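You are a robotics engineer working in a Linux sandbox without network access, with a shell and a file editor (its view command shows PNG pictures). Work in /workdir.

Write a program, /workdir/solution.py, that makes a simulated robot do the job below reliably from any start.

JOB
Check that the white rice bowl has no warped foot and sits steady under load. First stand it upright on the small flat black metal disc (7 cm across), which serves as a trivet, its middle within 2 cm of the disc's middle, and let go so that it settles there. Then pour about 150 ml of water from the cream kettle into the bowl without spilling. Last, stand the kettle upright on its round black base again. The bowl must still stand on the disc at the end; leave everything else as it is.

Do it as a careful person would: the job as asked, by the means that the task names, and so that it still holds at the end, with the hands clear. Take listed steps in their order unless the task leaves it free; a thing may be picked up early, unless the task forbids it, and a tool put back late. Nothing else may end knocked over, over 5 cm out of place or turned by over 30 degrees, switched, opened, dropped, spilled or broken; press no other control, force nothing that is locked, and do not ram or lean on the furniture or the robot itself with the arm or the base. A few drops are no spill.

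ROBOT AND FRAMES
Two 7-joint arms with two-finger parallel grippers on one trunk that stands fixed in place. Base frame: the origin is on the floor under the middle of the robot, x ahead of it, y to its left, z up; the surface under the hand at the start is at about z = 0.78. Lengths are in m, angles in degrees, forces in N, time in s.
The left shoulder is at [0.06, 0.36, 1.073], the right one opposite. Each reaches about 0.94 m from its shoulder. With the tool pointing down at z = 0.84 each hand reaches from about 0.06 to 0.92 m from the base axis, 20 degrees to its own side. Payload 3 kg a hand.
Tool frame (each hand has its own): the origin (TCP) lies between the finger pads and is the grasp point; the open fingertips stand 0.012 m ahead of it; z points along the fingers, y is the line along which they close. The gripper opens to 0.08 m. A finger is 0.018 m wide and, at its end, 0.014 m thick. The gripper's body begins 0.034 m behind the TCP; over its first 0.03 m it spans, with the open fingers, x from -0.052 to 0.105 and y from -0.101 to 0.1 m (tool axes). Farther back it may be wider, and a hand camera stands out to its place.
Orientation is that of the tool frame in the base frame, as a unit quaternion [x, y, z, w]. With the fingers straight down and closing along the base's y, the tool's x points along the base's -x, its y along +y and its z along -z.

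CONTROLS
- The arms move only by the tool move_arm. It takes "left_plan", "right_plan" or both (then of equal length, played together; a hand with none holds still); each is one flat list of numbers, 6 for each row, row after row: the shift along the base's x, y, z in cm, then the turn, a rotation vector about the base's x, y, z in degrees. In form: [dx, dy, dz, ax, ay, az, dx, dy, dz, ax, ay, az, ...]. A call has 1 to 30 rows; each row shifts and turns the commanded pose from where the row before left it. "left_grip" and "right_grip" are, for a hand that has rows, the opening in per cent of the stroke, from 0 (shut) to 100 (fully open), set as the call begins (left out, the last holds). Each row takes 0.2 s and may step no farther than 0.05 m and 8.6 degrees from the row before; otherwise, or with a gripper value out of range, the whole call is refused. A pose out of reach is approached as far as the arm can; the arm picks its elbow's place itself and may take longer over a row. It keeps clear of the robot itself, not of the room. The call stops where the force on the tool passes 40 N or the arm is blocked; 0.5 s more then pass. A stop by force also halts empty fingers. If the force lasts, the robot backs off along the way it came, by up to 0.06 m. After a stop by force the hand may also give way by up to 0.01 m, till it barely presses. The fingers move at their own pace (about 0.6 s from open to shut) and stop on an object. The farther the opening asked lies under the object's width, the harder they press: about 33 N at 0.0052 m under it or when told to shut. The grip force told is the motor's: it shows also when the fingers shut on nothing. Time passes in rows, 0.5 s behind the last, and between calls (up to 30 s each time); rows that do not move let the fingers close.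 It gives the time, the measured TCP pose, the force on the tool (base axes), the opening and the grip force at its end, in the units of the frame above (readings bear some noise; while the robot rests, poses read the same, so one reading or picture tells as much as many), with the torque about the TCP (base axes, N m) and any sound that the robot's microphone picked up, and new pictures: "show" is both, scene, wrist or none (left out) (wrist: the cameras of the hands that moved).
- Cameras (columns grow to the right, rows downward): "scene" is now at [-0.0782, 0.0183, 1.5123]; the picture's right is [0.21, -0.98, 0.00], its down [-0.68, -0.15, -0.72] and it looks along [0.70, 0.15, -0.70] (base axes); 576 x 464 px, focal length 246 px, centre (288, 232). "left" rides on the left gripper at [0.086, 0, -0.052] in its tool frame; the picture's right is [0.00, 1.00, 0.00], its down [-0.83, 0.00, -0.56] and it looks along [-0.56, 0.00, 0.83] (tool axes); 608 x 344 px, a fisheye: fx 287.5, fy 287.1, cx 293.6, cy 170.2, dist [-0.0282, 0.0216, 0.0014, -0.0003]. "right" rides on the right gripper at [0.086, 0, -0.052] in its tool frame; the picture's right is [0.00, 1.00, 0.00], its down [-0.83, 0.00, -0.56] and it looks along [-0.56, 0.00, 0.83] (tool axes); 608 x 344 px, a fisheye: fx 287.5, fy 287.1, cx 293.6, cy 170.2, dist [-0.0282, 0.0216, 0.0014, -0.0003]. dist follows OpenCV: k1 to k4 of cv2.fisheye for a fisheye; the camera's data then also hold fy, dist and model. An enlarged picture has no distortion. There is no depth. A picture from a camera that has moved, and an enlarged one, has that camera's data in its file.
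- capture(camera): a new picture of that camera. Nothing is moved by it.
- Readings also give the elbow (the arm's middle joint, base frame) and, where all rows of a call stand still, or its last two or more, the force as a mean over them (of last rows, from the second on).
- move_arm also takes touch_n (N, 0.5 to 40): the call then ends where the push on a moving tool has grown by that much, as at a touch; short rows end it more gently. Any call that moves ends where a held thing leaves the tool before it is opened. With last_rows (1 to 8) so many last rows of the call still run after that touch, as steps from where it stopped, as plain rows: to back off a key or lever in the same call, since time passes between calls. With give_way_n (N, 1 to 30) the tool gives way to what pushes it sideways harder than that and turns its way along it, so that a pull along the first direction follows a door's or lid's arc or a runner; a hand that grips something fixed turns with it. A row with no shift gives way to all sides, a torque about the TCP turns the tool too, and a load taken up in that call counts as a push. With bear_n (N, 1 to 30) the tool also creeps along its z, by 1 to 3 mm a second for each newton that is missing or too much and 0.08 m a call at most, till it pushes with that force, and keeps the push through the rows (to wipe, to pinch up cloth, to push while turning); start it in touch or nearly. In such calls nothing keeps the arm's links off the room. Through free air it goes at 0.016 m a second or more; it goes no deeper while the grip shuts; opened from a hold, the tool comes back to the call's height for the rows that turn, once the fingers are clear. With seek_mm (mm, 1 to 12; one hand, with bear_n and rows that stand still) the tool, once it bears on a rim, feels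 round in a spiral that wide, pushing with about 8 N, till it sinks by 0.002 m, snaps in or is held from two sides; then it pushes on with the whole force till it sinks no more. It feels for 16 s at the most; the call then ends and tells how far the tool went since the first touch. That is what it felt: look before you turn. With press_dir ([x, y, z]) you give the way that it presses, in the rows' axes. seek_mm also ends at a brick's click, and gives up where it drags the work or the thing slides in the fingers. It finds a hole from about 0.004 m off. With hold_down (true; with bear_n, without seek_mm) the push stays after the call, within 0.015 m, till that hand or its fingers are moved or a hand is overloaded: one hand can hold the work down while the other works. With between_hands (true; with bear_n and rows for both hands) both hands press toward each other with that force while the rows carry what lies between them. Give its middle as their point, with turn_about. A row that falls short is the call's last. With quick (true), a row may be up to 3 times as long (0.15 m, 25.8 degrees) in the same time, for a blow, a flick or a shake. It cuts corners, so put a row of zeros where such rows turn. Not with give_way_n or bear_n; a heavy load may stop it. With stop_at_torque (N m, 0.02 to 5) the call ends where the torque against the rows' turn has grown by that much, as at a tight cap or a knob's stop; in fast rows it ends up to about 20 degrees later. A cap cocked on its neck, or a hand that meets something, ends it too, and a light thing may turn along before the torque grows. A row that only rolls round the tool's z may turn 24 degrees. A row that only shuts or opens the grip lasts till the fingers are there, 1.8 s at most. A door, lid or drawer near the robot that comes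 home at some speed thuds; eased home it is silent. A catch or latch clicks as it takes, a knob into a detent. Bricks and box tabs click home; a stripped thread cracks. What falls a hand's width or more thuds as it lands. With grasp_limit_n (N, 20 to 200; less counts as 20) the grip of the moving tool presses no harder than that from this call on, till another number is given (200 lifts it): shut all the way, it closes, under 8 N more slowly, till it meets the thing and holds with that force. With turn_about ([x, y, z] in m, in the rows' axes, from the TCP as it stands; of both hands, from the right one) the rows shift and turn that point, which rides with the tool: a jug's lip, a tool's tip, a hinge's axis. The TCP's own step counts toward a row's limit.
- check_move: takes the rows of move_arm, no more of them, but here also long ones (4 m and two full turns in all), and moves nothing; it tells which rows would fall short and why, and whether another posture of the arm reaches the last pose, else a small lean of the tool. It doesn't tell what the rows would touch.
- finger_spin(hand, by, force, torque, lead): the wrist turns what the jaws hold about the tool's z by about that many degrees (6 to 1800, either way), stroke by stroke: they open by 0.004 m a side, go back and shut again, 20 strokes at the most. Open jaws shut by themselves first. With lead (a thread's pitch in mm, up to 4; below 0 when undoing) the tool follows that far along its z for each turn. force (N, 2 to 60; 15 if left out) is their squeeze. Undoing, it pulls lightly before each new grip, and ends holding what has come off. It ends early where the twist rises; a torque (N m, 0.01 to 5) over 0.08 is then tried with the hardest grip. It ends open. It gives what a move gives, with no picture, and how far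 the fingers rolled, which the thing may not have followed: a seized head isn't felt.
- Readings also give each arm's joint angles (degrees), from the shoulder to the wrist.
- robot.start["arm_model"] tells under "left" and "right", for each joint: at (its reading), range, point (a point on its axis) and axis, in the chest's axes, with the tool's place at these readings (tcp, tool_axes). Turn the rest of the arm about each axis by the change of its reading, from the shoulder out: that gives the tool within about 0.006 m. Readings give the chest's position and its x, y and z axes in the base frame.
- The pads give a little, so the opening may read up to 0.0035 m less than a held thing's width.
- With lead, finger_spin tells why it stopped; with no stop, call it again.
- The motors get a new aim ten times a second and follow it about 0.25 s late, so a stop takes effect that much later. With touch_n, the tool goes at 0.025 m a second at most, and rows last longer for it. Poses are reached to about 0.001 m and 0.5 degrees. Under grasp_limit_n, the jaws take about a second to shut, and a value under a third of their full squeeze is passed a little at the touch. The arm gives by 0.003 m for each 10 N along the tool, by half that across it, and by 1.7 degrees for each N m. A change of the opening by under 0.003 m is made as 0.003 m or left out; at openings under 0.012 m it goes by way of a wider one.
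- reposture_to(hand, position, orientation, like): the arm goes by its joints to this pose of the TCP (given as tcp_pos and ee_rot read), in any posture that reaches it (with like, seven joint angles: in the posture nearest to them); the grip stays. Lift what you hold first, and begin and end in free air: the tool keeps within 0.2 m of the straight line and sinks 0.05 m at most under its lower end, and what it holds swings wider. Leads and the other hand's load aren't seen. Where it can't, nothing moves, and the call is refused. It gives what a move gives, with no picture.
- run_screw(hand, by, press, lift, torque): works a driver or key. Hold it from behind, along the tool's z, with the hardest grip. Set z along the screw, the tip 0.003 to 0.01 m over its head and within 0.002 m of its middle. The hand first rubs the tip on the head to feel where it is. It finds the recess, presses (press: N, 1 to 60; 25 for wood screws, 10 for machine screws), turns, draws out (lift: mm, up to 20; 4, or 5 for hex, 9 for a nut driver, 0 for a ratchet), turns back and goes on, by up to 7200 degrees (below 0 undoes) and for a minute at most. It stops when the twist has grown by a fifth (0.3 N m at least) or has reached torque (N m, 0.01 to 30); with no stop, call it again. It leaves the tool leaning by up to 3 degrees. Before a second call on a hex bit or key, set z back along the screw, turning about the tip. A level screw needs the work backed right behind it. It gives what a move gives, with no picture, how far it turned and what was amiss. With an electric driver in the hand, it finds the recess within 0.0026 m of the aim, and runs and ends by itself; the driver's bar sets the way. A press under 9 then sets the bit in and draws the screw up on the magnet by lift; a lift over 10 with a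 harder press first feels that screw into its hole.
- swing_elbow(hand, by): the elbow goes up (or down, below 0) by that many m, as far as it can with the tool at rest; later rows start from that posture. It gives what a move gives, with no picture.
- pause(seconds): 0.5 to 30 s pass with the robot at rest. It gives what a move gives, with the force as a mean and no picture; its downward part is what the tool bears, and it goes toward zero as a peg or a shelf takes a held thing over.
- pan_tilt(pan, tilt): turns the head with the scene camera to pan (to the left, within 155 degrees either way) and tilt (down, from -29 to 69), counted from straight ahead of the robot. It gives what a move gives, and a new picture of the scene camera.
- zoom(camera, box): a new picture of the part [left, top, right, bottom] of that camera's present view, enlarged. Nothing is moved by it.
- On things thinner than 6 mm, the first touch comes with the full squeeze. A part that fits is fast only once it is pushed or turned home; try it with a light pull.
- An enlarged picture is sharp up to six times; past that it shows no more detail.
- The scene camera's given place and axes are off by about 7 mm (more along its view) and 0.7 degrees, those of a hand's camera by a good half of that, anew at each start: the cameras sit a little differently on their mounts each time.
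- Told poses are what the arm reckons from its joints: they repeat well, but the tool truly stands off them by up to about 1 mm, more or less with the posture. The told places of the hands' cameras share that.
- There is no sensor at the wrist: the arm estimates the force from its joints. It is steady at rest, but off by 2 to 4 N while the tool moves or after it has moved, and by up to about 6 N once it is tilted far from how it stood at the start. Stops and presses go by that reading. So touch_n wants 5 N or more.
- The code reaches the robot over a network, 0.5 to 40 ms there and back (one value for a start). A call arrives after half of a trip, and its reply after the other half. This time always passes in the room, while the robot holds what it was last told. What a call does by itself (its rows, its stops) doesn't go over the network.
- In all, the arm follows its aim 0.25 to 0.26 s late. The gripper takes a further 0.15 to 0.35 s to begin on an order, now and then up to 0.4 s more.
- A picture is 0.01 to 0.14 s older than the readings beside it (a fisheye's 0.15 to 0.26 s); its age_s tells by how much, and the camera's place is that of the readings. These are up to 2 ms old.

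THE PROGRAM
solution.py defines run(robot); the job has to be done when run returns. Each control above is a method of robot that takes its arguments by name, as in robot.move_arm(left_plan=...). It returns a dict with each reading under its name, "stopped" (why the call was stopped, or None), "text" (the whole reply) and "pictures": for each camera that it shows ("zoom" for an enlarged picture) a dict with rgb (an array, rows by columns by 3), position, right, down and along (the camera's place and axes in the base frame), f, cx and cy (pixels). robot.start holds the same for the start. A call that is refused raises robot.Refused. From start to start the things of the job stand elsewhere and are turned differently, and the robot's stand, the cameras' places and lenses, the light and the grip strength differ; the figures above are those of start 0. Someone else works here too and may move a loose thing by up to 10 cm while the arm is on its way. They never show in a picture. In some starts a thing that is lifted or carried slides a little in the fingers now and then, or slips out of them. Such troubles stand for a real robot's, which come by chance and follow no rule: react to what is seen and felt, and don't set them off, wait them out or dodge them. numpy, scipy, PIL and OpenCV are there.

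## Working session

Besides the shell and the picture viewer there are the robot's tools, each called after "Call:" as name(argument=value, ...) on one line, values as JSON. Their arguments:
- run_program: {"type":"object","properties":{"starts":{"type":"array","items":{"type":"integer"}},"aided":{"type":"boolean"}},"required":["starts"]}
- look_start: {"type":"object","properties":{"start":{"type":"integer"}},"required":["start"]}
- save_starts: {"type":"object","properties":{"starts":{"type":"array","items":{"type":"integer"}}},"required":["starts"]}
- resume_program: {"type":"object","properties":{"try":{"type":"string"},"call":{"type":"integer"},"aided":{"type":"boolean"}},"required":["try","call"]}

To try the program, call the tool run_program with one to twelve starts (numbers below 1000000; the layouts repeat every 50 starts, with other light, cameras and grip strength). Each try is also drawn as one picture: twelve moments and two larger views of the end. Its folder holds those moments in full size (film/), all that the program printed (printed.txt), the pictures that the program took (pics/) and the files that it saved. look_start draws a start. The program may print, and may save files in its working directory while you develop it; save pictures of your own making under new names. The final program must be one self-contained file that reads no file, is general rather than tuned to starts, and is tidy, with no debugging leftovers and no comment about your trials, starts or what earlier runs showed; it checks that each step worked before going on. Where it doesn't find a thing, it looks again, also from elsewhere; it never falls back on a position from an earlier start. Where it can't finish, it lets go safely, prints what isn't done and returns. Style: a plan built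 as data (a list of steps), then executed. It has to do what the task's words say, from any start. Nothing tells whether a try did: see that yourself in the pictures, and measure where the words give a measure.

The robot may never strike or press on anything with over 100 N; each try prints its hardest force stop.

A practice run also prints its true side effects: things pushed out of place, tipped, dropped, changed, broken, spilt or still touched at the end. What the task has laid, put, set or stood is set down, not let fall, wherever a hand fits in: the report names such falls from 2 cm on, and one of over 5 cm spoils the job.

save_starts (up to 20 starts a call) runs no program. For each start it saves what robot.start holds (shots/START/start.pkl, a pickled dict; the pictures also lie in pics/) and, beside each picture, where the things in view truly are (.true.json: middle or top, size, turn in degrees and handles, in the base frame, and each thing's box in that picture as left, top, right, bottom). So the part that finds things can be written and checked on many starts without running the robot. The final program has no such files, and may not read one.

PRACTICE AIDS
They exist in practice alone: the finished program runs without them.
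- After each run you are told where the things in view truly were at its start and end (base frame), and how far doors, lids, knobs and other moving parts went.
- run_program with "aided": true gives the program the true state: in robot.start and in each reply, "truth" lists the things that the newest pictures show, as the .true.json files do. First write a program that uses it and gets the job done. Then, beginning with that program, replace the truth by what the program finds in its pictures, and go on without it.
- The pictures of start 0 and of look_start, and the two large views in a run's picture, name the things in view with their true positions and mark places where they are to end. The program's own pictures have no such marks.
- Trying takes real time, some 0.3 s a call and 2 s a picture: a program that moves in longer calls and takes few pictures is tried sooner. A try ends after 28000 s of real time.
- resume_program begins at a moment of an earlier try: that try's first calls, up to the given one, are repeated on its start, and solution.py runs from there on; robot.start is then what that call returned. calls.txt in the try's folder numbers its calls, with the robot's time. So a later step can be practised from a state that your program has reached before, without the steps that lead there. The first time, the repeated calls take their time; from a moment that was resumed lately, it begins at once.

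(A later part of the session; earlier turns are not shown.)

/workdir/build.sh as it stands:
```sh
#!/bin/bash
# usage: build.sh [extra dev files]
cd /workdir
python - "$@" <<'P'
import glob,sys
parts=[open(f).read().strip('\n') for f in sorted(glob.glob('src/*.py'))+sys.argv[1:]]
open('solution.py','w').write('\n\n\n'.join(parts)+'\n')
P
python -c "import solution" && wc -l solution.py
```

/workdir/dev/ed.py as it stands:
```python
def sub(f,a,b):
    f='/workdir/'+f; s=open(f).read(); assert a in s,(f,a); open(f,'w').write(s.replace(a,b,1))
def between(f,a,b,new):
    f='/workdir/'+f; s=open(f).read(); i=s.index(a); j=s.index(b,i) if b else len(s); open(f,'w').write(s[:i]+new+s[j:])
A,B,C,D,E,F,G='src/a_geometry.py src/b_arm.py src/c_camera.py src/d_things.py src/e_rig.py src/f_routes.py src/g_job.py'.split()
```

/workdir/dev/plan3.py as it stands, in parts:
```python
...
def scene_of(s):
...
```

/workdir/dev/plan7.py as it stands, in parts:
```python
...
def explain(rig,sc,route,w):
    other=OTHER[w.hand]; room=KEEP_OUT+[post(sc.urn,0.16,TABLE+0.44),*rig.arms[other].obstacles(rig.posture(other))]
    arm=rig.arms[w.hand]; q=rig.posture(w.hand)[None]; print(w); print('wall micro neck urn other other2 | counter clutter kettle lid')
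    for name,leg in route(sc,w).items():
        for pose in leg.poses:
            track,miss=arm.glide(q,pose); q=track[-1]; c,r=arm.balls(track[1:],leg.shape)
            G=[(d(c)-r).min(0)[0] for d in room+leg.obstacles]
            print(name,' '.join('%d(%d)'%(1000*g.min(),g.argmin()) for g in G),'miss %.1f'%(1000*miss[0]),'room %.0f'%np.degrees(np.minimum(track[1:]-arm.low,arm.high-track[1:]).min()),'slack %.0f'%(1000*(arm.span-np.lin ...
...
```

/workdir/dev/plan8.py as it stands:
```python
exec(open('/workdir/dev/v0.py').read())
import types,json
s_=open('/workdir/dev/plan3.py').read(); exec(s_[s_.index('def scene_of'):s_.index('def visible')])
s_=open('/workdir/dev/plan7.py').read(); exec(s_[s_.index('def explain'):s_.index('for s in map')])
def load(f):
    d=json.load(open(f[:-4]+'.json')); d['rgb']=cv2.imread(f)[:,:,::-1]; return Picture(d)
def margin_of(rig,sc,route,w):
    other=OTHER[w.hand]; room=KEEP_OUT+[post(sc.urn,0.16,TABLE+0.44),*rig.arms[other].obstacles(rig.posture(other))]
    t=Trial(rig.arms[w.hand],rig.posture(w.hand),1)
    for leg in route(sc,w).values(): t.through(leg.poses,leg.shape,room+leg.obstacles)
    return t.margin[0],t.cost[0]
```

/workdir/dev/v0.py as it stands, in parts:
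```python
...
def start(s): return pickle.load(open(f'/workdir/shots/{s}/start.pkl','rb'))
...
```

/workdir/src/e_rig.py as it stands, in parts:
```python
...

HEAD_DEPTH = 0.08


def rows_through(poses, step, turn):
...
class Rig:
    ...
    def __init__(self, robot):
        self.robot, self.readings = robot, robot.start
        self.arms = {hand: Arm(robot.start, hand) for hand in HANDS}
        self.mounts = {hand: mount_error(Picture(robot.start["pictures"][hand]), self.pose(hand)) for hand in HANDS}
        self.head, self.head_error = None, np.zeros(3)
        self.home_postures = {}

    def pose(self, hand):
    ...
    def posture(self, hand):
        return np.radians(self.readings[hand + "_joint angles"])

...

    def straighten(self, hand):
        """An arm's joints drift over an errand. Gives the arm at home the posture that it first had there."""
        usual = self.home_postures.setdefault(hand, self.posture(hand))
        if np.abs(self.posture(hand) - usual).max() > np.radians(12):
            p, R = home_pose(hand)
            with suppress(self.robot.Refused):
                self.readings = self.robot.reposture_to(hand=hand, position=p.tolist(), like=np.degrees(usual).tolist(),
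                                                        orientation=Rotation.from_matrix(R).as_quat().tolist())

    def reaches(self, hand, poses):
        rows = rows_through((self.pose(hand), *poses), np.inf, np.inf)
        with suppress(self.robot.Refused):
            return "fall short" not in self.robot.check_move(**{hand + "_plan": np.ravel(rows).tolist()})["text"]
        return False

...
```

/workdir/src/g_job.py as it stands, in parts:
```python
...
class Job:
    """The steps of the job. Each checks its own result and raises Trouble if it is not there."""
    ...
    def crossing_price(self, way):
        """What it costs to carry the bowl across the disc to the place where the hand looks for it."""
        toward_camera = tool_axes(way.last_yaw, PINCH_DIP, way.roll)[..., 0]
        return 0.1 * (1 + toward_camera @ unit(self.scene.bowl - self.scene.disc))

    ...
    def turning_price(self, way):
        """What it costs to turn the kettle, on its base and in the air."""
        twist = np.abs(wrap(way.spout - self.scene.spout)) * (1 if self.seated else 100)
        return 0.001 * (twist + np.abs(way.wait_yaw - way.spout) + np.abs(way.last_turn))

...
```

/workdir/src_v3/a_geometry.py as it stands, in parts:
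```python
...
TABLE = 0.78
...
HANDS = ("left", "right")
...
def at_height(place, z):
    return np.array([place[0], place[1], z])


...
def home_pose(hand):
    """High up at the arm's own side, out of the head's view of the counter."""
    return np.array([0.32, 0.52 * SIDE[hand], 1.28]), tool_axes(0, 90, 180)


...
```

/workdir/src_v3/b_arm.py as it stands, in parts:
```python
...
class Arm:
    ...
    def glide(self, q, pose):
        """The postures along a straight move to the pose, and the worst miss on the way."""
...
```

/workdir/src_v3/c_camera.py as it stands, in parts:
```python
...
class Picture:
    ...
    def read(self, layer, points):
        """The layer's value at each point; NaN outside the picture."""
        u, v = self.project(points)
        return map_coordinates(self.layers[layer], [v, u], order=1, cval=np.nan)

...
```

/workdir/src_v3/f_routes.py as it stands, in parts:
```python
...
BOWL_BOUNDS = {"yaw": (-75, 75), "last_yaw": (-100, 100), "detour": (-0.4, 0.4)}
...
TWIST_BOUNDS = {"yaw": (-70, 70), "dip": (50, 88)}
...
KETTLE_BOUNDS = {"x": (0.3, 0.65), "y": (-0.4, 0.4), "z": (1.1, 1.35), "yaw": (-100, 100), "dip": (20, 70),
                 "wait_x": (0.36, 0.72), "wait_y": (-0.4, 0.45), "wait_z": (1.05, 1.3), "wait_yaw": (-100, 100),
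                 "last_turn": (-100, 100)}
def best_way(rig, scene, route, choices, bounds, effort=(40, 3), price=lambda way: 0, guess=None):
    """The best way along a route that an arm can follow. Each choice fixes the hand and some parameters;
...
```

```bash
cd /workdir; export OMP_NUM_THREADS=1; cat > dev/plan9.py <<'P'
exec(open('/workdir/dev/plan8.py').read())
for s in range(50):
    rig,L,sc=scene_of(s); st=start(s)
    print(s,[np.degrees(rig.posture(h)).round().astype(int).tolist() for h in HANDS],np.round(st['chest position'],3))
P
python dev/plan9.py | head -50
```

```text
0 [[2, -47, -19, 126, -14, 99, -14], [4, -47, -20, 126, -15, 100, -13]] [0.    0.    1.073]
1 [[-3, -46, -17, 126, -12, 99, -16], [14, -50, -25, 125, -19, 102, -7]] [-0.     0.     1.073]
2 [[-2, -46, -17, 126, -12, 99, -16], [12, -50, -24, 125, -19, 101, -8]] [ 0.    -0.     1.073]
3 [[-2, -46, -17, 126, -12, 99, -16], [9, -49, -23, 125, -17, 101, -10]] [-0.    -0.     1.073]
4 [[13, -50, -24, 125, -19, 102, -7], [-6, -45, -15, 126, -11, 98, -18]] [-0.     0.     1.073]
5 [[0, -47, -18, 126, -13, 99, -15], [1, -47, -19, 126, -14, 99, -14]] [0.    0.    1.073]
6 [[2, -47, -19, 126, -14, 99, -14], [3, -47, -20, 126, -15, 100, -13]] [ 0.    -0.     1.073]
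7 [[15, -51, -25, 125, -20, 102, -6], [1, -47, -19, 126, -14, 99, -14]] [0.    0.    1.073]
8 [[-8, -45, -14, 126, -10, 98, -19], [14, -50, -25, 125, -19, 102, -7]] [ 0.    -0.     1.073]
9 [[-1, -46, -18, 126, -13, 99, -15], [17, -51, -26, 125, -21, 103, -5]] [ 0.    -0.     1.073]
10 [[10, -49, -23, 125, -18, 101, -9], [1, -47, -18, 126, -13, 99, -14]] [-0.     0.     1.073]
11 [[9, -49, -23, 125, -17, 101, -10], [3, -47, -20, 126, -14, 99, -13]] [-0.    -0.     1.073]
12 [[2, -47, -19, 126, -14, 99, -14], [6, -48, -21, 125, -16, 100, -11]] [-0.     0.     1.073]
13 [[8, -49, -22, 125, -17, 101, -10], [1, -47, -18, 126, -13, 99, -14]] [0.    0.    1.073]
14 [[-21, -43, -6, 126, -4, 97, -26], [19, -52, -27, 125, -22, 103, -4]] [-0.     0.     1.073]
15 [[0, -47, -18, 126, -13, 99, -15], [-1, -46, -17, 126, -13, 99, -15]] [ 0.    -0.     1.073]
16 [[0, -46, -18, 126, -13, 99, -15], [6, -48, -21, 126, -16, 100, -11]] [-0.    -0.     1.073]
17 [[-3, -46, -17, 126, -12, 99, -16], [7, -48, -22, 125, -16, 100, -11]] [0.    0.    1.073]
18 [[16, -51, -26, 125, -20, 102, -5], [-3, -46, -17, 126, -12, 99, -16]] [ 0.    -0.     1.073]
19 [[-4, -46, -16, 126, -12, 98, -17], [20, -53, -27, 125, -22, 103, -3]] [-0.    -0.     1.073]
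20 [[0, -46, -18, 126, -13, 99, -15], [15, -51, -25, 125, -20, 102, -6]] [-0.    -0.     1.073]
21 [[13, -50, -25, 125, -19, 102, -7], [-2, -46, -17, 126, -12, 99, -16]] [-0.     0.     1.073]
22 [[-2, -46, -17, 126, -12, 99, -16], [5, -48, -21, 126, -15, 100, -12]] [-0.     0.     1.073]
23 [[3, -47, -20, 126, -15, 100, -13], [1, -47, -18, 126, -13, 99, -14]] [-0.    -0.     1.073]
24 [[-2, -46, -17, 126, -12, 99, -16], [18, -52, -27, 125, -21, 103, -4]] [-0.    -0.     1.073]
25 [[19, -52, -27, 125, -22, 103, -4], [-13, -44, -11, 126, -8, 97, -22]] [-0.     0.     1.073]
26 [[-6, -45, -15, 126, -11, 98, -18], [21, -53, -28, 125, -22, 104, -2]] [-0.    -0.     1.073]
27 [[-4, -45, -16, 126, -11, 98, -17], [7, -48, -22, 125, -16, 100, -11]] [ 0.    -0.     1.073]
28 [[-3, -46, -16, 126, -12, 98, -17], [9, -49, -22, 125, -17, 101, -10]] [0.    0.    1.073]
29 [[2, -47, -19, 126, -14, 99, -14], [6, -48, -21, 126, -16, 100, -12]] [ 0.    -0.     1.073]
30 [[-5, -45, -15, 126, -11, 98, -18], [8, -49, -22, 125, -17, 100, -10]] [-0.    -0.     1.073]
31 [[1, -47, -18, 126, -13, 99, -14], [10, -49, -23, 125, -18, 101, -9]] [-0.     0.     1.073]
32 [[4, -47, -20, 126, -15, 100, -13], [6, -48, -21, 126, -16, 100, -12]] [-0.     0.     1.073]
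33 [[15, -51, -26, 125, -20, 102, -6], [-2, -46, -17, 126, -12, 99, -16]] [0.    0.    1.073]
34 [[-1, -46, -18, 126, -13, 99, -15], [9, -49, -23, 125, -17, 101, -9]] [0.    0.    1.073]
35 [[9, -49, -23, 125, -17, 101, -10], [5, -48, -21, 126, -15, 100, -12]] [ 0.    -0.     1.073]
36 [[6, -48, -21, 126, -16, 100, -12], [4, -47, -20, 126, -15, 100, -13]] [-0.     0.     1.073]
37 [[15, -51, -25, 125, -20, 102, -6], [-3, -46, -17, 126, -12, 99, -16]] [-0.     0.     1.073]
38 [[3, -47, -20, 126, -14, 99, -13], [8, -49, -22, 125, -17, 101, -10]] [-0.     0.     1.073]
39 [[5, -48, -21, 126, -16, 100, -12], [-2, -46, -17, 126, -12, 99, -16]] [-0.    -0.     1.073]
40 [[7, -48, -22, 125, -16, 100, -11], [4, -47, -20, 126, -15, 100, -13]] [-0.     0.     1.073]
41 [[-3, -46, -16, 126, -12, 99, -17], [13, -50, -25, 125, -19, 102, -7]] [ 0.    -0.     1.073]
42 [[3, -47, -20, 126, -14, 99, -13], [3, -47, -19, 126, -14, 99, -13]] [0.    0.    1.073]
43 [[7, -48, -22, 125, -16, 100, -11], [4, -47, -20, 126, -15, 100, -13]] [ 0.    -0.     1.073]
44 [[1, -47, -19, 126, -14, 99, -14], [12, -50, -24, 125, -18, 101, -8]] [0.    0.    1.073]
45 [[3, -47, -20, 126, -14, 99, -13], [0, -46, -18, 126, -13, 99, -15]] [-0.    -0.     1.073]
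46 [[-2, -46, -17, 126, -12, 99, -16], [13, -50, -24, 125, -19, 102, -8]] [-0.     0.     1.073]
47 [[0, -46, -18, 126, -13, 99, -15], [12, -50, -24, 125, -18, 101, -8]] [-0.     0.     1.073]
48 [[-3, -46, -16, 126, -12, 99, -16], [14, -51, -25, 125, -20, 102, -6]] [ 0.    -0.     1.073]
49 [[-3, -46, -17, 126, -12, 99, -16], [11, -50, -24, 125, -18, 101, -8]] [ 0.    -0.     1.073]
```

```bash
cd /workdir; export OMP_NUM_THREADS=1; cat > dev/plan9.py <<'P'
exec(open('/workdir/dev/plan8.py').read())
POST={-15:[-13,-44,-11,126,-8,97,-22],0:[0,-46,-18,126,-13,99,-15],18:[18,-52,-27,125,-21,103,-4]}
for s in map(int,sys.argv[1:]):
    rig,L,sc=scene_of(s); rig.reaches=lambda *a:True; out='%2d'%s
    for j,q in POST.items():
        Q={h:rig.arms[h].glide(np.radians(q)[None],home_pose(h))[0][-1,0] for h in HANDS}; rig.posture=lambda h:Q[h]
        job=types.SimpleNamespace(scene=sc,seated=True); out+=' |'
        def plan(route,*a,**k):
            global out
            try:
                w=best_way(rig,sc,route,*a,**k); m,c=margin_of(rig,sc,route,w); out+=' %s %3.0f %.2f'%(w.hand[0],1000*m,c); return w
            except Trouble: out+=' X  -9 9.99'
        sc.bowl=at_height(L['B'],TABLE); sc.spout=90
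        plan(bowl_route,[{"hand":h,"roll":r} for h in HANDS for r in(90,-90)],BOWL_BOUNDS,price=lambda w:Job.crossing_price(job,w))
        sc.bowl=at_height(L['D'],TABLE+0.016)
        plan(twist_route,[{"hand":h,"by":-38} for h in HANDS],TWIST_BOUNDS)
        plan(kettle_route,[{"hand":h} for h in HANDS],{"spout":(-60,60),**KETTLE_BOUNDS},(160,12),lambda w:Job.turning_price(job,w))
    print(out,flush=True)
P
python dev/plan9.py $(seq 0 2 49) > /tmp/p9a.txt 2>&1 &
python dev/plan9.py $(seq 1 2 49) > /tmp/p9b.txt 2>&1 &
sleep 570; cat /tmp/p9a.txt /tmp/p9b.txt | sort -n
```

```text
 0 | r  40 0.05 r  43 0.05 l  21 0.24 | r  47 0.03 r  43 0.05 l  21 0.24 | r  46 0.03 r  43 0.06 l  21 0.24
 1 | r  44 0.04 r  42 0.06 l  21 0.24 | r  46 0.03 r  42 0.06 l  21 0.24 | r  46 0.03 r  42 0.07 l  21 0.24
 2 | l  51 0.03 r  47 0.04 l  21 0.24 | l  49 0.03 r  48 0.04 l  21 0.30 | l  52 0.03 r  48 0.04 l  21 0.30
 3 | l  57 0.02 r  40 0.09 r  21 0.28 | l  58 0.02 r  40 0.09 l  21 0.32 | l  52 0.02 r  40 0.10 r  21 0.33
 4 | r  46 0.03 r  42 0.05 r  21 0.41 | r  46 0.03 r  43 0.05 r  21 0.42 | r  46 0.03 r  43 0.05 r  21 0.36
 5 | r  52 0.03 r  38 0.11 l  18 1.02 | r  58 0.03 r  38 0.10 l  17 1.00 | r  55 0.03 r  38 0.12 l  17 0.93
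 6 | r  58 0.03 r  47 0.04 l  21 1.06 | r  58 0.03 r  47 0.04 l  21 1.04 | r  58 0.03 r  45 0.04 l  21 1.04
 7 | l  45 0.03 r  39 0.11 l  21 0.28 | l  45 0.03 r  38 0.11 l  21 0.28 | l  45 0.03 r  38 0.12 l  21 0.30
 8 | l  53 0.02 r  24 1.62 l  21 0.37 | l  53 0.02 r  24 1.66 l  21 0.32 | l  53 0.02 r  23 1.81 l  21 0.32
 9 | l  35 0.08 r  16 5.97 l  21 0.25 | l  36 0.07 r  16 6.01 l  21 0.25 | l  37 0.07 r  15 6.39 l  21 0.24
10 | r  58 0.03 r  24 1.64 r  21 0.91 | l  56 0.03 r  24 1.67 r  21 0.93 | r  59 0.02 r  24 1.83 r  21 0.98
11 | l  49 0.03 r  46 0.05 l  21 0.25 | l  51 0.03 r  46 0.04 l  21 0.25 | l  48 0.03 r  45 0.05 l  21 0.25
12 | r  45 0.03 r  45 0.05 r  21 0.25 | r  44 0.03 r  45 0.05 r  21 0.25 | r  45 0.03 r  45 0.05 r  21 0.25
13 | l  53 0.03 r  23 1.27 l  -3 3.38 | l  51 0.03 r  23 1.22 l  -3 3.23 | l  50 0.03 r  23 1.20 l  -3 3.19
14 | l  17 0.52 r  32 0.48 l  21 0.24 | l  16 0.57 r  32 0.48 l  21 0.24 | l  12 0.92 r  31 0.51 l  21 0.24
15 | r  53 0.03 r  48 0.04 r  21 0.26 | r  55 0.03 r  48 0.04 r  21 0.27 | r  57 0.03 r  47 0.04 r  21 0.27
16 | l  50 0.02 r  21 2.83 l  21 0.25 | l  50 0.02 r  21 2.88 l  21 0.25 | l  58 0.02 r  21 3.11 l  21 0.27
17 | l  56 0.02 r  47 0.04 l  21 0.25 | l  58 0.02 r  47 0.04 l  21 0.25 | l  58 0.02 r  46 0.05 l  21 0.27
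18 | r  55 0.03 r  38 0.13 r  21 0.58 | r  57 0.03 r  38 0.12 r  21 0.56 | r  58 0.03 r  37 0.13 r  21 0.57
20 | l  47 0.02 r  37 0.16 l  21 0.24 | l  46 0.02 r  37 0.16 l  21 0.24 | l  45 0.03 r  36 0.18 l  21 0.25
```

```bash
cd /workdir; python - <<'P'
exec(open('dev/ed.py').read())
sub(E,'''        self.home_postures = {}
''','')
between(E,'    def straighten(self, hand):','    def reaches','''    def straighten(self, hand):
        """An arm's joints drift over an errand. Gives an arm at home its usual posture again."""
        if np.abs(np.degrees(self.posture(hand)) - HOME_POSTURE).max() > 20:
            p, R = home_pose(hand)
            with suppress(self.robot.Refused):
                self.readings = self.robot.reposture_to(hand=hand, position=p.tolist(), like=HOME_POSTURE,
                                                        orientation=Rotation.from_matrix(R).as_quat().tolist())

''')
sub(E,'''HEAD_DEPTH = 0.08
''','''HEAD_DEPTH = 0.08
HOME_POSTURE = [0, -46, -18, 126, -13, 99, -15]     # the joints of either arm in its home pose
''')
P
awk 'length>120' src/*.py; sleep 560;  cat /tmp/p9a.txt /tmp/p9b.txt | sort -n | tail -n +20
```

```text
19 | l  43 0.03 r  36 0.18 l  21 0.24 | l  42 0.03 r  37 0.18 l  21 0.24 | l  41 0.03 r  36 0.20 l  21 0.24
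20 | l  47 0.02 r  37 0.16 l  21 0.24 | l  46 0.02 r  37 0.16 l  21 0.24 | l  45 0.03 r  36 0.18 l  21 0.25
21 | r  54 0.03 r  47 0.04 l  18 0.72 | r  57 0.02 r  47 0.04 l  21 0.59 | r  58 0.02 r  47 0.04 l  21 0.45
22 | l  45 0.03 r  28 0.89 l  21 0.25 | r  48 0.03 r  28 0.90 l  21 0.24 | r  49 0.03 r  27 0.98 l  21 0.25
23 | l  36 0.06 r  46 0.04 r  21 0.25 | r  44 0.04 r  46 0.04 r  21 0.25 | r  42 0.03 r  45 0.05 r  21 0.27
24 | r  47 0.04 r  33 0.34 l  21 0.24 | r  48 0.03 r  33 0.33 l  21 0.24 | r  54 0.03 r  33 0.36 l  21 0.24
25 | r  57 0.03 r  34 0.14 l  21 0.55 | r  58 0.02 r  35 0.13 l  21 0.53 | r  58 0.02 r  35 0.12 r  21 1.17
26 | l  26 0.21 r  42 0.06 l  21 0.24 | l  26 0.21 r  42 0.06 l  21 0.24 | l  26 0.22 r  42 0.07 l  21 0.24
27 | l  42 0.03 r  45 0.05 l  21 0.24 | l  43 0.03 r  45 0.05 l  21 0.24 | l  43 0.02 r  45 0.05 l  21 0.24
28 | r  53 0.03 r  47 0.04 l  21 0.24 | r  48 0.03 r  47 0.04 l  21 0.24 | r  48 0.03 r  45 0.05 l  21 0.24
29 | l  57 0.02 r  36 0.19 l  21 0.28 | l  58 0.02 r  36 0.19 l  21 0.27 | l  59 0.02 r  36 0.22 l  21 0.28
30 | r  58 0.03 r  28 0.94 l  21 0.34 | r  58 0.03 r  28 0.93 l  21 0.34 | r  56 0.03 r  28 0.99 l  21 0.39
31 | l  44 0.03 r  45 0.05 l  21 0.24 | l  45 0.02 r  45 0.05 l  21 0.24 | l  45 0.03 r  44 0.05 l  21 0.24
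32 | r  43 0.04 r  49 0.04 r  21 0.25 | r  29 0.16 r  49 0.04 r  21 0.25 | r  26 0.17 r  48 0.04 r  21 0.27
33 | r  57 0.03 r  29 0.47 l   6 2.33 | r  58 0.02 r  30 0.46 l   6 2.30 | r  58 0.02 r  30 0.46 l   6 2.31
34 | l  44 0.03 r  48 0.04 l  21 0.24 | l  45 0.02 r  48 0.04 l  21 0.24 | l  45 0.02 r  48 0.04 l  21 0.24
35 | l  43 0.03 r  48 0.04 l  21 0.25 | l  43 0.03 r  48 0.04 r  21 0.25 | l  43 0.03 r  48 0.04 l  21 0.24
36 | l  46 0.03 r  47 0.04 l  21 0.24 | l  46 0.02 r  47 0.04 l  21 0.25 | l  45 0.02 r  46 0.04 l  21 0.24
38 | r  55 0.03 r  48 0.04 r  21 0.28 | r  56 0.03 r  48 0.04 r  21 0.28 | r  58 0.03 r  48 0.04 r  21 0.30
40 | l  53 0.03 r  36 0.22 l  21 0.26 | l  56 0.03 r  36 0.22 l  21 0.25 | l  49 0.03 r  35 0.25 l  21 0.25
42 | l  32 0.08 r  12 10.14 l   9 1.51 | l  32 0.08 r  11 10.25 l  12 1.17 | l  32 0.08 r  10 10.92 r  21 0.74
```

```bash
cd /workdir; sleep 200; cat /tmp/p9a.txt /tmp/p9b.txt | sort -n | tail -n 13; export OMP_NUM_THREADS=1; cat > /tmp/e.py <<'P'
exec(open('/workdir/dev/plan8.py').read())
for s in (13,33):
    rig,L,sc=scene_of(s); rig.reaches=lambda *a:True; job=types.SimpleNamespace(scene=sc,seated=True); print(s,L['D'],L['K'],L['U'],L['T'].get('mug',{}).get('centre'))
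    w=best_way(rig,sc,kettle_route,[{"hand":h} for h in HANDS],{"spout":(-60,60),**KETTLE_BOUNDS},(160,12),lambda w:Job.turning_price(job,w))
    explain(rig,sc,kettle_route,w)
P
python /tmp/e.py; ls runs | grep -E "start(13|63|113|163|33|83|133)$"
```

```text
34 | l  44 0.03 r  48 0.04 l  21 0.24 | l  45 0.02 r  48 0.04 l  21 0.24 | l  45 0.02 r  48 0.04 l  21 0.24
35 | l  43 0.03 r  48 0.04 l  21 0.25 | l  43 0.03 r  48 0.04 r  21 0.25 | l  43 0.03 r  48 0.04 l  21 0.24
36 | l  46 0.03 r  47 0.04 l  21 0.24 | l  46 0.02 r  47 0.04 l  21 0.25 | l  45 0.02 r  46 0.04 l  21 0.24
37 | r  46 0.03 r  47 0.04 l  21 0.25 | r  46 0.03 r  47 0.04 l  21 0.26 | r  45 0.03 r  47 0.04 l  21 0.26
38 | r  55 0.03 r  48 0.04 r  21 0.28 | r  56 0.03 r  48 0.04 r  21 0.28 | r  58 0.03 r  48 0.04 r  21 0.30
39 | l  56 0.03 r  46 0.04 l  21 0.27 | l  58 0.02 r  47 0.04 l  21 0.26 | l  54 0.02 r  46 0.04 l  21 0.26
40 | l  53 0.03 r  36 0.22 l  21 0.26 | l  56 0.03 r  36 0.22 l  21 0.25 | l  49 0.03 r  35 0.25 l  21 0.25
41 | r  54 0.03 r  39 0.12 l  21 0.24 | r  58 0.03 r  39 0.12 l  21 0.24 | r  59 0.03 r  38 0.13 l  21 0.25
42 | l  32 0.08 r  12 10.14 l   9 1.51 | l  32 0.08 r  11 10.25 l  12 1.17 | l  32 0.08 r  10 10.92 r  21 0.74
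43 | l  42 0.03 r  32 0.21 l  21 0.25 | l  42 0.03 r  33 0.20 l  21 0.25 | l  42 0.03 r  33 0.18 l  21 0.25
44 | l  42 0.03 r  35 0.27 l  21 0.24 | r  47 0.03 r  35 0.26 l  21 0.24 | r  46 0.03 r  34 0.29 l  21 0.24
46 | r  48 0.04 r  44 0.05 l  21 0.24 | l  41 0.03 r  44 0.05 l  21 0.24 | l  43 0.02 r  44 0.06 l  21 0.24
48 | l  40 0.03 r  47 0.04 l  21 0.24 | l  40 0.03 r  47 0.04 l  21 0.24 | l  41 0.04 r  47 0.04 l  21 0.24
13 [0.537 0.219 0.788] [ 0.84  -0.294  0.796] [ 0.741 -0.56 ] [0.896, 0.065, 0.828]
namespace(hand='left', spout=np.float64(-26.70528198612741), x=np.float64(0.6404251653979104), y=np.float64(0.4), z=np.float64(1.35), yaw=np.float64(95.24514018503413), dip=np.float64(52.260168019752044), wait_x=np.float64(0.42710449894173386), wait_y=np.float64(0.15432887110484086), wait_z=np.float64(1.2725756340819026), wait_yaw=np.float64(-8.443835669343919), last_turn=np.float64(96.12309263824059))
wall micro neck urn other other2 | counter clutter kettle lid
approach 227(20) 260(23) 210(1) 622(9) 532(1) 529(1) 504(22) 439(23) 465(22) 609(9) 643(9) miss 0.0 room 39 slack 42
approach 236(20) 282(22) 190(1) 144(23) 362(11) 339(11) 190(14) 214(16) 245(9) 77(23) 119(23) miss 0.7 room 17 slack 78
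hook 289(16) 384(2) 206(1) 149(20) 383(5) 325(1) 40(14) 142(16) 162(9) miss 0.0 room 12 slack 72
hook 222(16) 338(2) 232(1) 93(20) 413(5) 322(1) 41(14) 89(16) 156(7) miss 1.2 room 13 slack 5
hook 221(16) 347(2) 244(1) 92(20) 442(5) 321(1) 21(14) 87(16) 152(7) miss 0.5 room 13 slack 7
lift 221(16) 352(2) 241(1) 92(20) 420(5) 320(1) 61(14) 98(16) 178(7) miss 0.1 room 13 slack 13
lift 240(16) 367(2) 222(1) 107(20) 385(5) 326(1) 100(14) 127(16) 204(8) miss 0.6 room 14 slack 32
carry 131(27) 288(24) 177(1) 98(36) 368(20) 341(11) 119(26) 77(28) 194(24) miss 0.4 room 18 slack 99
see the base 363(27) 288(24) 269(11) 496(37) 469(20) 447(20) 169(20) miss 0.0 room 20 slack 392
aim 340(37) 272(29) 167(1) 240(11) 262(9) 260(9) 78(26) 224(36) 58(26) miss 0.5 room 24 slack 71
tip 342(20) 288(25) 214(1) 276(11) 292(9) 306(9) 70(26) 224(36) 35(1) miss 0.0 room 61 slack 101
pour 341(20) 277(25) 212(1) 341(11) 346(9) 356(9) 72(26) 224(36) 41(23) miss 0.0 room 68 slack 147
pour 340(20) 275(25) 205(1) 401(34) 409(9) 403(24) 86(26) 227(36) 43(23) miss 0.2 room 59 slack 200
pour on 339(20) 273(25) 201(1) 402(34) 430(9) 404(24) 85(26) 227(36) 42(23) miss 0.1 room 55 slack 220
pour on 338(20) 264(25) 196(1) 412(34) 458(9) 411(24) 104(26) 230(36) 40(23) miss 0.0 room 51 slack 235
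33 [ 0.503 -0.146  0.788] [ 0.84  -0.28   0.796] [ 0.741 -0.56 ] [0.763, 0.204, 0.828]
namespace(hand='left', spout=np.float64(-49.49063153821536), x=np.float64(0.35723548425642443), y=np.float64(0.219706768493528), z=np.float64(1.2335043421475052), yaw=np.float64(-67.23110802367415), dip=np.float64(37.05925505968252), wait_x=np.float64(0.5714007967771322), wait_y=np.float64(0.013258719464601436), wait_z=np.float64(1.1545731903091865), wait_yaw=np.float64(-86.13422827764623), last_turn=np.float64(-40.602155719135524))
wall micro neck urn other other2 | counter clutter kettle lid
approach 530(16) 309(16) 104(1) 685(21) 466(1) 506(1) 448(23) 431(23) 486(23) 592(22) 651(22) miss 0.1 room 18 slack 244
approach 206(16) 293(2) 108(1) 217(23) 443(20) 430(20) 190(14) 164(16) 136(14) 77(23) 119(23) miss 0.5 room 11 slack 83
hook 206(16) 247(2) 324(1) 237(20) 482(20) 466(1) 41(14) 60(16) 36(20) miss 0.0 room 11 slack 79
hook 158(16) 253(2) 311(1) 171(20) 511(5) 395(1) 41(14) 20(16) 59(20) miss 0.6 room 15 slack 11
hook 157(16) 268(2) 322(1) 170(20) 532(5) 407(1) 21(14) 16(16) 54(11) miss 0.4 room 18 slack 15
lift 157(16) 264(2) 324(1) 170(20) 519(5) 415(1) 61(14) 39(16) 64(11) miss 0.0 room 17 slack 21
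lift 170(16) 260(2) 324(1) 188(20) 480(20) 438(1) 100(14) 72(16) 90(11) miss 0.3 room 13 slack 38
carry 134(29) 275(11) 213(1) 102(37) 366(37) 415(37) 112(26) 48(24) 91(36) miss 0.6 room 27 slack 93
see the base 289(24) 275(11) 213(1) 252(27) 366(37) 415(37) 43(23) miss 0.0 room 53 slack 229
aim 196(11) 251(5) 260(1) 261(29) 384(37) 399(37) 78(26) 113(24) 58(26) miss 0.1 room 52 slack 90
tip 221(11) 291(5) 312(1) 282(29) 456(25) 405(25) 70(26) 119(24) 85(37) miss 0.0 room 45 slack 100
pour 239(24) 348(5) 285(1) 275(29) 437(9) 392(25) 72(26) 130(24) 73(37) miss 0.0 room 37 slack 112
pour 246(24) 383(2) 260(1) 278(29) 383(9) 395(25) 86(26) 143(28) 82(37) miss 0.1 room 28 slack 116
pour on 247(24) 393(2) 247(1) 276(29) 360(9) 394(25) 85(26) 144(28) 80(37) miss 0.0 room 21 slack 115
pour on 255(24) 402(2) 233(1) 273(29) 328(9) 374(9) 104(26) 151(28) 75(35) miss 0.0 room 16 slack 109
024_start133
026_start133
027_start133
030_start113
037_start113
037_start133
038_start113
039_start113
041_start163
```

```bash
cd /workdir; ./build.sh; python dev/unused.py; awk 'length>120' solution.py; md5sum solution.py
```

```text
1319 solution.py
unused {'_', '__init__'}
undefined set()
always {'job'}
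a2630c273a64552221d2688427db833a  solution.py
```

Call:
run_program(starts=[213,233,242,244,245,221])

```text
start 213: the program ran to its end; ended at 970 s after 295 calls; force stops 0; side effects: none; picture: runs/054_start213/film.png
truly, at the start (base frame, m): rice bowl middle [0.654, -0.075, 0.812], turned -124.0 degrees; burner cap middle [0.537, 0.219, 0.788], turned 61.0 degrees; kettle middle [0.84, -0.325, 0.894], turned -90.0 degrees; kettle lid middle [0.841, -0.297, 0.995], turned to -0.0 degrees (shut 0.0, open 82.0); urn lid middle [0.741, -0.56, 1.187], turned -90.0 degrees; urn tap lever middle [0.585, -0.56, 0.953], turned to 0.0 degrees (shut 0.0, open 60.0); sponge middle [0.58, -0.3, 0.795]; kettle switch middle [0.743, -0.349, 0.818], turned to -0.0 degrees (shut 0.0, open 14.0); urn heat dial middle [0.632, -0.5, 0.831], turned to 180.0 degrees (shut 180.0, open 0.0); urn middle [0.715, -0.56, 0.975], turned -90.0 degrees; mug middle [0.763, 0.19, 0.828], turned -80.0 degrees; microwave power dial middle [0.64, 0.547, 0.974], turned to 180.0 degrees (shut 0.0, open 180.0); kettle base middle [0.84, -0.294, 0.791], turned -90.0 degrees
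truly, at the end (base frame, m): rice bowl middle [0.545, 0.218, 0.828], turned -105.0 degrees; burner cap middle [0.537, 0.219, 0.788], turned 61.0 degrees; kettle middle [0.829, -0.282, 0.894], turned 133.0 degrees; urn tap lever middle [0.585, -0.56, 0.953], turned to 0.0 degrees (shut 0.0, open 60.0); urn lid middle [0.741, -0.56, 1.187], turned -90.0 degrees; microwave power dial middle [0.64, 0.547, 0.974], turned to 180.0 degrees (shut 0.0, open 180.0)
truly, parts that move: kettle lid turns from 0 (shut) to 82 (open) degrees: -0 at the start, -0 to 2.5 on the way, -0 at the end; urn tap lever turns from 0 (shut) to 60 (open) degrees: 0 at the start, 0 to 0 on the way, 0 at the end; kettle switch turns from 0 (shut) to 14 (open) degrees: -0 at the start, -0 to -0 on the way, 0 at the end; urn heat dial turns from 180 (shut) to 0 (open) degrees: 180 at the start, 180 to 180 on the way, 180 at the end; microwave power dial turns from 0 (shut) to 180 (open) degrees: 180 at the start, 180 to 180 on the way, 180 at the end; microwave timer dial turns from 0 (shut) to 300 (open) degrees: -0 at the start, -0 to -0 on the way, -0 at the end
Could not fit the way to the turned kettle: no arm has a free way.
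Could not choose a hand and a way for the kettle: no arm has a free way.
Could not choose a hand and a way for the kettle: no arm has a free way.
Could not choose a hand and a way for the kettle: no arm has a free way.
Could not choose a hand and a way for the kettle: no arm has a free way.
Could not choose a hand and a way for the kettle: no arm has a free way.
Could not choose a hand and a way for the kettle: no arm has a free way.
Could not choose a hand and a way for the kettle: no arm has a free way.
Could not choose a hand and a way for the kettle: no arm has a free way.
Could not choose a hand and a way for the kettle: no arm has a free way.
Could not choose a hand and a way for the kettle: no arm has a free way.
Could not choose a hand and a way for the kettle: no arm has a free way.
Not done: pouring 150 ml into the bowl

start 233: the program ran to its end; ended at 317 s after 181 calls; force stops 0; side effects: none; picture: runs/054_start233/film.png
truly, at the start (base frame, m): rice bowl middle [0.678, 0.018, 0.812], turned -163.0 degrees; burner cap middle [0.503, -0.146, 0.788], turned -138.0 degrees; kettle middle [0.84, -0.311, 0.894], turned -90.0 degrees; urn tap lever middle [0.585, -0.56, 0.953], turned to 0.0 degrees (shut 0.0, open 60.0); urn heat dial middle [0.632, -0.5, 0.831], turned to 180.0 degrees (shut 180.0, open 0.0); sponge middle [0.58, -0.3, 0.795]; kettle lid middle [0.841, -0.283, 0.995], turned to -0.0 degrees (shut 0.0, open 82.0); kettle switch middle [0.743, -0.335, 0.818], turned to -0.0 degrees (shut 0.0, open 14.0); urn middle [0.715, -0.56, 0.975], turned -90.0 degrees; mug middle [0.763, 0.204, 0.828], turned -80.0 degrees; tea towel middle [0.421, -0.603, 0.781], its own corners [[0.341, -0.45, 0.782], [0.339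, -0.746, 0.781], [0.492, -0.753, 0.781], [0.494, -0.457, 0.782]], 100% lying open; tea table right drawer middle [0.466, -0.48, 0.666], slid to 0.0 (shut 0.0, open 0.32); kettle base middle [0.84, -0.28, 0.791], turned -90.0 degrees
truly, at the end (base frame, m): rice bowl middle [0.51, -0.146, 0.828], turned 157.0 degrees; burner cap middle [0.503, -0.146, 0.788], turned -138.0 degrees; kettle middle [0.821, -0.254, 0.894], turned 128.0 degrees; urn tap lever middle [0.585, -0.56, 0.953], turned to 0.0 degrees (shut 0.0, open 60.0); urn lid middle [0.741, -0.56, 1.187], turned -90.0 degrees; microwave power dial middle [0.64, 0.547, 0.974], turned to 180.0 degrees (shut 0.0, open 180.0)
truly, parts that move: urn tap lever turns from 0 (shut) to 60 (open) degrees: 0 at the start, 0 to 0 on the way, 0 at the end; urn heat dial turns from 180 (shut) to 0 (open) degrees: 180 at the start, 180 to 180 on the way, 180 at the end; kettle lid turns from 0 (shut) to 82 (open) degrees: -0 at the start, -0 to 3.1 on the way, -0 at the end; kettle switch turns from 0 (shut) to 14 (open) degrees: -0 at the start, -0 to -0 on the way, 0 at the end; tea table right drawer slides from 0 (shut) to 320 (open) mm: 0 at the start, 0 to 0 on the way, 0 at the end; microwave power dial turns from 0 (shut) to 180 (open) degrees: 180 at the start, 180 to 180 on the way, 180 at the end
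Done: the bowl stands on the disc with about 149 ml, the kettle on its base.

start 242: the program ran to its end; ended at 288 s after 170 calls; force stops 0; side effects: none; picture: runs/054_start242/film.png
truly, at the start (base frame, m): rice bowl middle [0.781, 0.104, 0.812], turned 142.0 degrees; burner cap middle [0.506, 0.076, 0.788], turned -92.0 degrees; kettle middle [0.894, -0.123, 0.894], turned -90.0 degrees; urn lid middle [0.741, -0.51, 1.187], turned -90.0 degrees; urn tap lever middle [0.585, -0.51, 0.953], turned to 0.0 degrees (shut 0.0, open 60.0); sponge middle [0.58, -0.25, 0.795]; microwave power dial middle [0.64, 0.597, 0.974], turned to 180.0 degrees (shut 0.0, open 180.0); urn heat dial middle [0.632, -0.45, 0.831], turned to 180.0 degrees (shut 180.0, open 0.0); mug middle [0.817, 0.392, 0.828], turned -80.0 degrees
truly, at the end (base frame, m): rice bowl middle [0.508, 0.078, 0.828], turned 126.0 degrees; burner cap middle [0.506, 0.076, 0.788], turned -92.0 degrees; kettle middle [0.875, -0.07, 0.894], turned 129.0 degrees; urn tap lever middle [0.585, -0.51, 0.953], turned to 0.0 degrees (shut 0.0, open 60.0); urn lid middle [0.741, -0.51, 1.187], turned -90.0 degrees
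truly, parts that move: urn tap lever turns from 0 (shut) to 60 (open) degrees: 0 at the start, 0 to 0 on the way, 0 at the end; microwave power dial turns from 0 (shut) to 180 (open) degrees: 180 at the start, 180 to 180 on the way, 180 at the end; urn heat dial turns from 180 (shut) to 0 (open) degrees: 180 at the start, 180 to 180 on the way, 180 at the end; kettle lid turns from 0 (shut) to 82 (open) degrees: -0 at the start, -0 to 2.6 on the way, -0 at the end; kettle switch turns from 0 (shut) to 14 (open) degrees: -0 at the start, -0 to -0 on the way, 0 at the end; microwave timer dial turns from 0 (shut) to 300 (open) degrees: -0 at the start, -0 to -0 on the way, -0 at the end
Done: the bowl stands on the disc with about 154 ml, the kettle on its base.

start 244: the program ran to its end; ended at 271 s after 158 calls; force stops 0; side effects: none; picture: runs/054_start244/film.png
truly, at the start (base frame, m): rice bowl middle [0.589, 0.119, 0.812], turned 112.0 degrees; burner cap middle [0.35, 0.24, 0.788], turned 51.0 degrees; kettle middle [0.79, -0.052, 0.894], turned -90.0 degrees; kettle lid middle [0.791, -0.024, 0.995], turned to -0.0 degrees (shut 0.0, open 82.0); urn lid middle [0.691, -0.51, 1.187], turned -90.0 degrees; kettle switch middle [0.693, -0.076, 0.818], turned to -0.0 degrees (shut 0.0, open 14.0); microwave power dial middle [0.59, 0.597, 0.974], turned to 180.0 degrees (shut 0.0, open 180.0); sponge middle [0.53, -0.25, 0.795]; urn tap lever middle [0.535, -0.51, 0.953], turned to 0.0 degrees (shut 0.0, open 60.0); mug middle [0.713, 0.463, 0.828], turned -80.0 degrees; urn heat dial middle [0.582, -0.45, 0.831], turned to 180.0 degrees (shut 180.0, open 0.0); microwave timer dial middle [0.59, 0.597, 0.877], turned to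 -0.0 degrees (shut 0.0, open 300.0); urn middle [0.665, -0.51, 0.975], turned -90.0 degrees; mug middle [0.846, 0.338, 0.828], turned -103.0 degrees; mug middle [0.851, 0.212, 0.828], turned -86.0 degrees; kettle base middle [0.79, -0.021, 0.791], turned -90.0 degrees
truly, at the end (base frame, m): rice bowl middle [0.358, 0.243, 0.828], turned 136.0 degrees; burner cap middle [0.35, 0.24, 0.788], turned 51.0 degrees; kettle middle [0.76, -0.028, 0.894], turned -170.0 degrees; urn lid middle [0.691, -0.51, 1.187], turned -90.0 degrees; urn tap lever middle [0.535, -0.51, 0.953], turned to 0.0 degrees (shut 0.0, open 60.0); microwave power dial middle [0.59, 0.597, 0.974], turned to 180.0 degrees (shut 0.0, open 180.0)
truly, parts that move: kettle lid turns from 0 (shut) to 82 (open) degrees: -0 at the start, -0 to 2.8 on the way, -0 at the end; kettle switch turns from 0 (shut) to 14 (open) degrees: -0 at the start, -0 to -0 on the way, 0 at the end; microwave power dial turns from 0 (shut) to 180 (open) degrees: 180 at the start, 180 to 180 on the way, 180 at the end; urn tap lever turns from 0 (shut) to 60 (open) degrees: 0 at the start, 0 to 0 on the way, 0 at the end; urn heat dial turns from 180 (shut) to 0 (open) degrees: 180 at the start, 180 to 180 on the way, 180 at the end; microwave timer dial turns from 0 (shut) to 300 (open) degrees: -0 at the start, -0 to -0 on the way, -0 at the end
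Done: the bowl stands on the disc with about 148 ml, the kettle on its base.

start 245: the program ran to its end; ended at 297 s after 173 calls; force stops 0; side effects: none; picture: runs/054_start245/film.png
truly, at the start (base frame, m): rice bowl middle [0.545, 0.036, 0.812], turned -126.0 degrees; burner cap middle [0.344, 0.268, 0.788], turned -35.0 degrees; kettle middle [0.79, -0.305, 0.894], turned -90.0 degrees; mug middle [0.713, 0.21, 0.828], turned -80.0 degrees; urn lid middle [0.691, -0.56, 1.187], turned -90.0 degrees; urn tap lever middle [0.535, -0.56, 0.953], turned to 0.0 degrees (shut 0.0, open 60.0); mug middle [0.846, 0.085, 0.828], turned -103.0 degrees; mug middle [0.849, 0.209, 0.828], turned -92.0 degrees; kettle lid middle [0.791, -0.277, 0.995], turned to -0.0 degrees (shut 0.0, open 82.0); mug middle [0.851, -0.041, 0.828], turned -86.0 degrees; sponge middle [0.53, -0.3, 0.795]; urn heat dial middle [0.582, -0.5, 0.831], turned to 180.0 degrees (shut 180.0, open 0.0); kettle switch middle [0.693, -0.329, 0.818], turned to -0.0 degrees (shut 0.0, open 14.0); microwave power dial middle [0.59, 0.547, 0.974], turned to 180.0 degrees (shut 0.0, open 180.0); urn middle [0.665, -0.56, 0.975], turned -90.0 degrees
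truly, at the end (base frame, m): rice bowl middle [0.349, 0.27, 0.828], turned -131.0 degrees; burner cap middle [0.344, 0.268, 0.788], turned -35.0 degrees; kettle middle [0.773, -0.249, 0.894], turned 127.0 degrees; urn lid middle [0.691, -0.56, 1.187], turned -90.0 degrees; urn tap lever middle [0.535, -0.56, 0.953], turned to 0.0 degrees (shut 0.0, open 60.0); microwave power dial middle [0.59, 0.547, 0.974], turned to 180.0 degrees (shut 0.0, open 180.0)
truly, parts that move: urn tap lever turns from 0 (shut) to 60 (open) degrees: 0 at the start, 0 to 0 on the way, 0 at the end; kettle lid turns from 0 (shut) to 82 (open) degrees: -0 at the start, -0 to 2.7 on the way, -0 at the end; urn heat dial turns from 180 (shut) to 0 (open) degrees: 180 at the start, 180 to 180 on the way, 180 at the end; kettle switch turns from 0 (shut) to 14 (open) degrees: -0 at the start, -0 to -0 on the way, 0 at the end; microwave power dial turns from 0 (shut) to 180 (open) degrees: 180 at the start, 180 to 180 on the way, 180 at the end; microwave timer dial turns from 0 (shut) to 300 (open) degrees: -0 at the start, -0 to -0 on the way, -0 at the end; lunch box lid turns from 0 (shut) to 105 (open) degrees: -0 at the start, -0 to -0 on the way, -0 at the end; microwave door turns from 0 (shut) to 100 (open) degrees: 0 at the start, 0 to 0 on the way, 0 at the end
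Done: the bowl stands on the disc with about 154 ml, the kettle on its base.

start 221: the program ran to its end; ended at 284 s after 171 calls; force stops 0; side effects: none; picture: runs/054_start221/film.png
truly, at the start (base frame, m): rice bowl middle [0.638, -0.031, 0.812], turned -56.0 degrees; burner cap middle [0.419, -0.148, 0.788], turned -13.0 degrees; kettle middle [0.79, -0.299, 0.894], turned -90.0 degrees; urn tap lever middle [0.535, -0.56, 0.953], turned to 0.0 degrees (shut 0.0, open 60.0); mug middle [0.713, 0.216, 0.828], turned -80.0 degrees; urn heat dial middle [0.582, -0.5, 0.831], turned to 180.0 degrees (shut 180.0, open 0.0); sponge middle [0.53, -0.3, 0.795]; urn middle [0.665, -0.56, 0.975], turned -90.0 degrees; kettle lid middle [0.791, -0.271, 0.995], turned to -0.0 degrees (shut 0.0, open 82.0); mug middle [0.846, 0.091, 0.828], turned -103.0 degrees; mug middle [0.849, 0.215, 0.828], turned -92.0 degrees; kettle switch middle [0.693, -0.323, 0.818], turned to -0.0 degrees (shut 0.0, open 14.0); tea towel middle [0.371, -0.603, 0.781], its own corners [[0.291, -0.45, 0.782], [0.289, -0.746, 0.781], [0.442, -0.753, 0.781], [0.444, -0.457, 0.782]], 100% lying open; microwave power dial middle [0.59, 0.547, 0.974], turned to 180.0 degrees (shut 0.0, open 180.0); mug middle [0.851, -0.035, 0.828], turned -86.0 degrees
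truly, at the end (base frame, m): rice bowl middle [0.424, -0.147, 0.828], turned -96.0 degrees; burner cap middle [0.419, -0.148, 0.788], turned -13.0 degrees; kettle middle [0.772, -0.243, 0.894], turned 126.0 degrees; urn lid middle [0.691, -0.56, 1.187], turned -90.0 degrees; urn tap lever middle [0.535, -0.56, 0.953], turned to 0.0 degrees (shut 0.0, open 60.0); microwave power dial middle [0.59, 0.547, 0.974], turned to 180.0 degrees (shut 0.0, open 180.0)
truly, parts that move: urn tap lever turns from 0 (shut) to 60 (open) degrees: 0 at the start, 0 to 0 on the way, 0 at the end; urn heat dial turns from 180 (shut) to 0 (open) degrees: 180 at the start, 180 to 180 on the way, 180 at the end; kettle lid turns from 0 (shut) to 82 (open) degrees: -0 at the start, -0 to 3 on the way, -0 at the end; kettle switch turns from 0 (shut) to 14 (open) degrees: -0 at the start, -0 to -0 on the way, 0 at the end; microwave power dial turns from 0 (shut) to 180 (open) degrees: 180 at the start, 180 to 180 on the way, 180 at the end; tea table right drawer slides from 0 (shut) to 320 (open) mm: 0 at the start, 0 to 0 on the way, 0 at the end
Done: the bowl stands on the disc with about 152 ml, the kettle on its base.
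```

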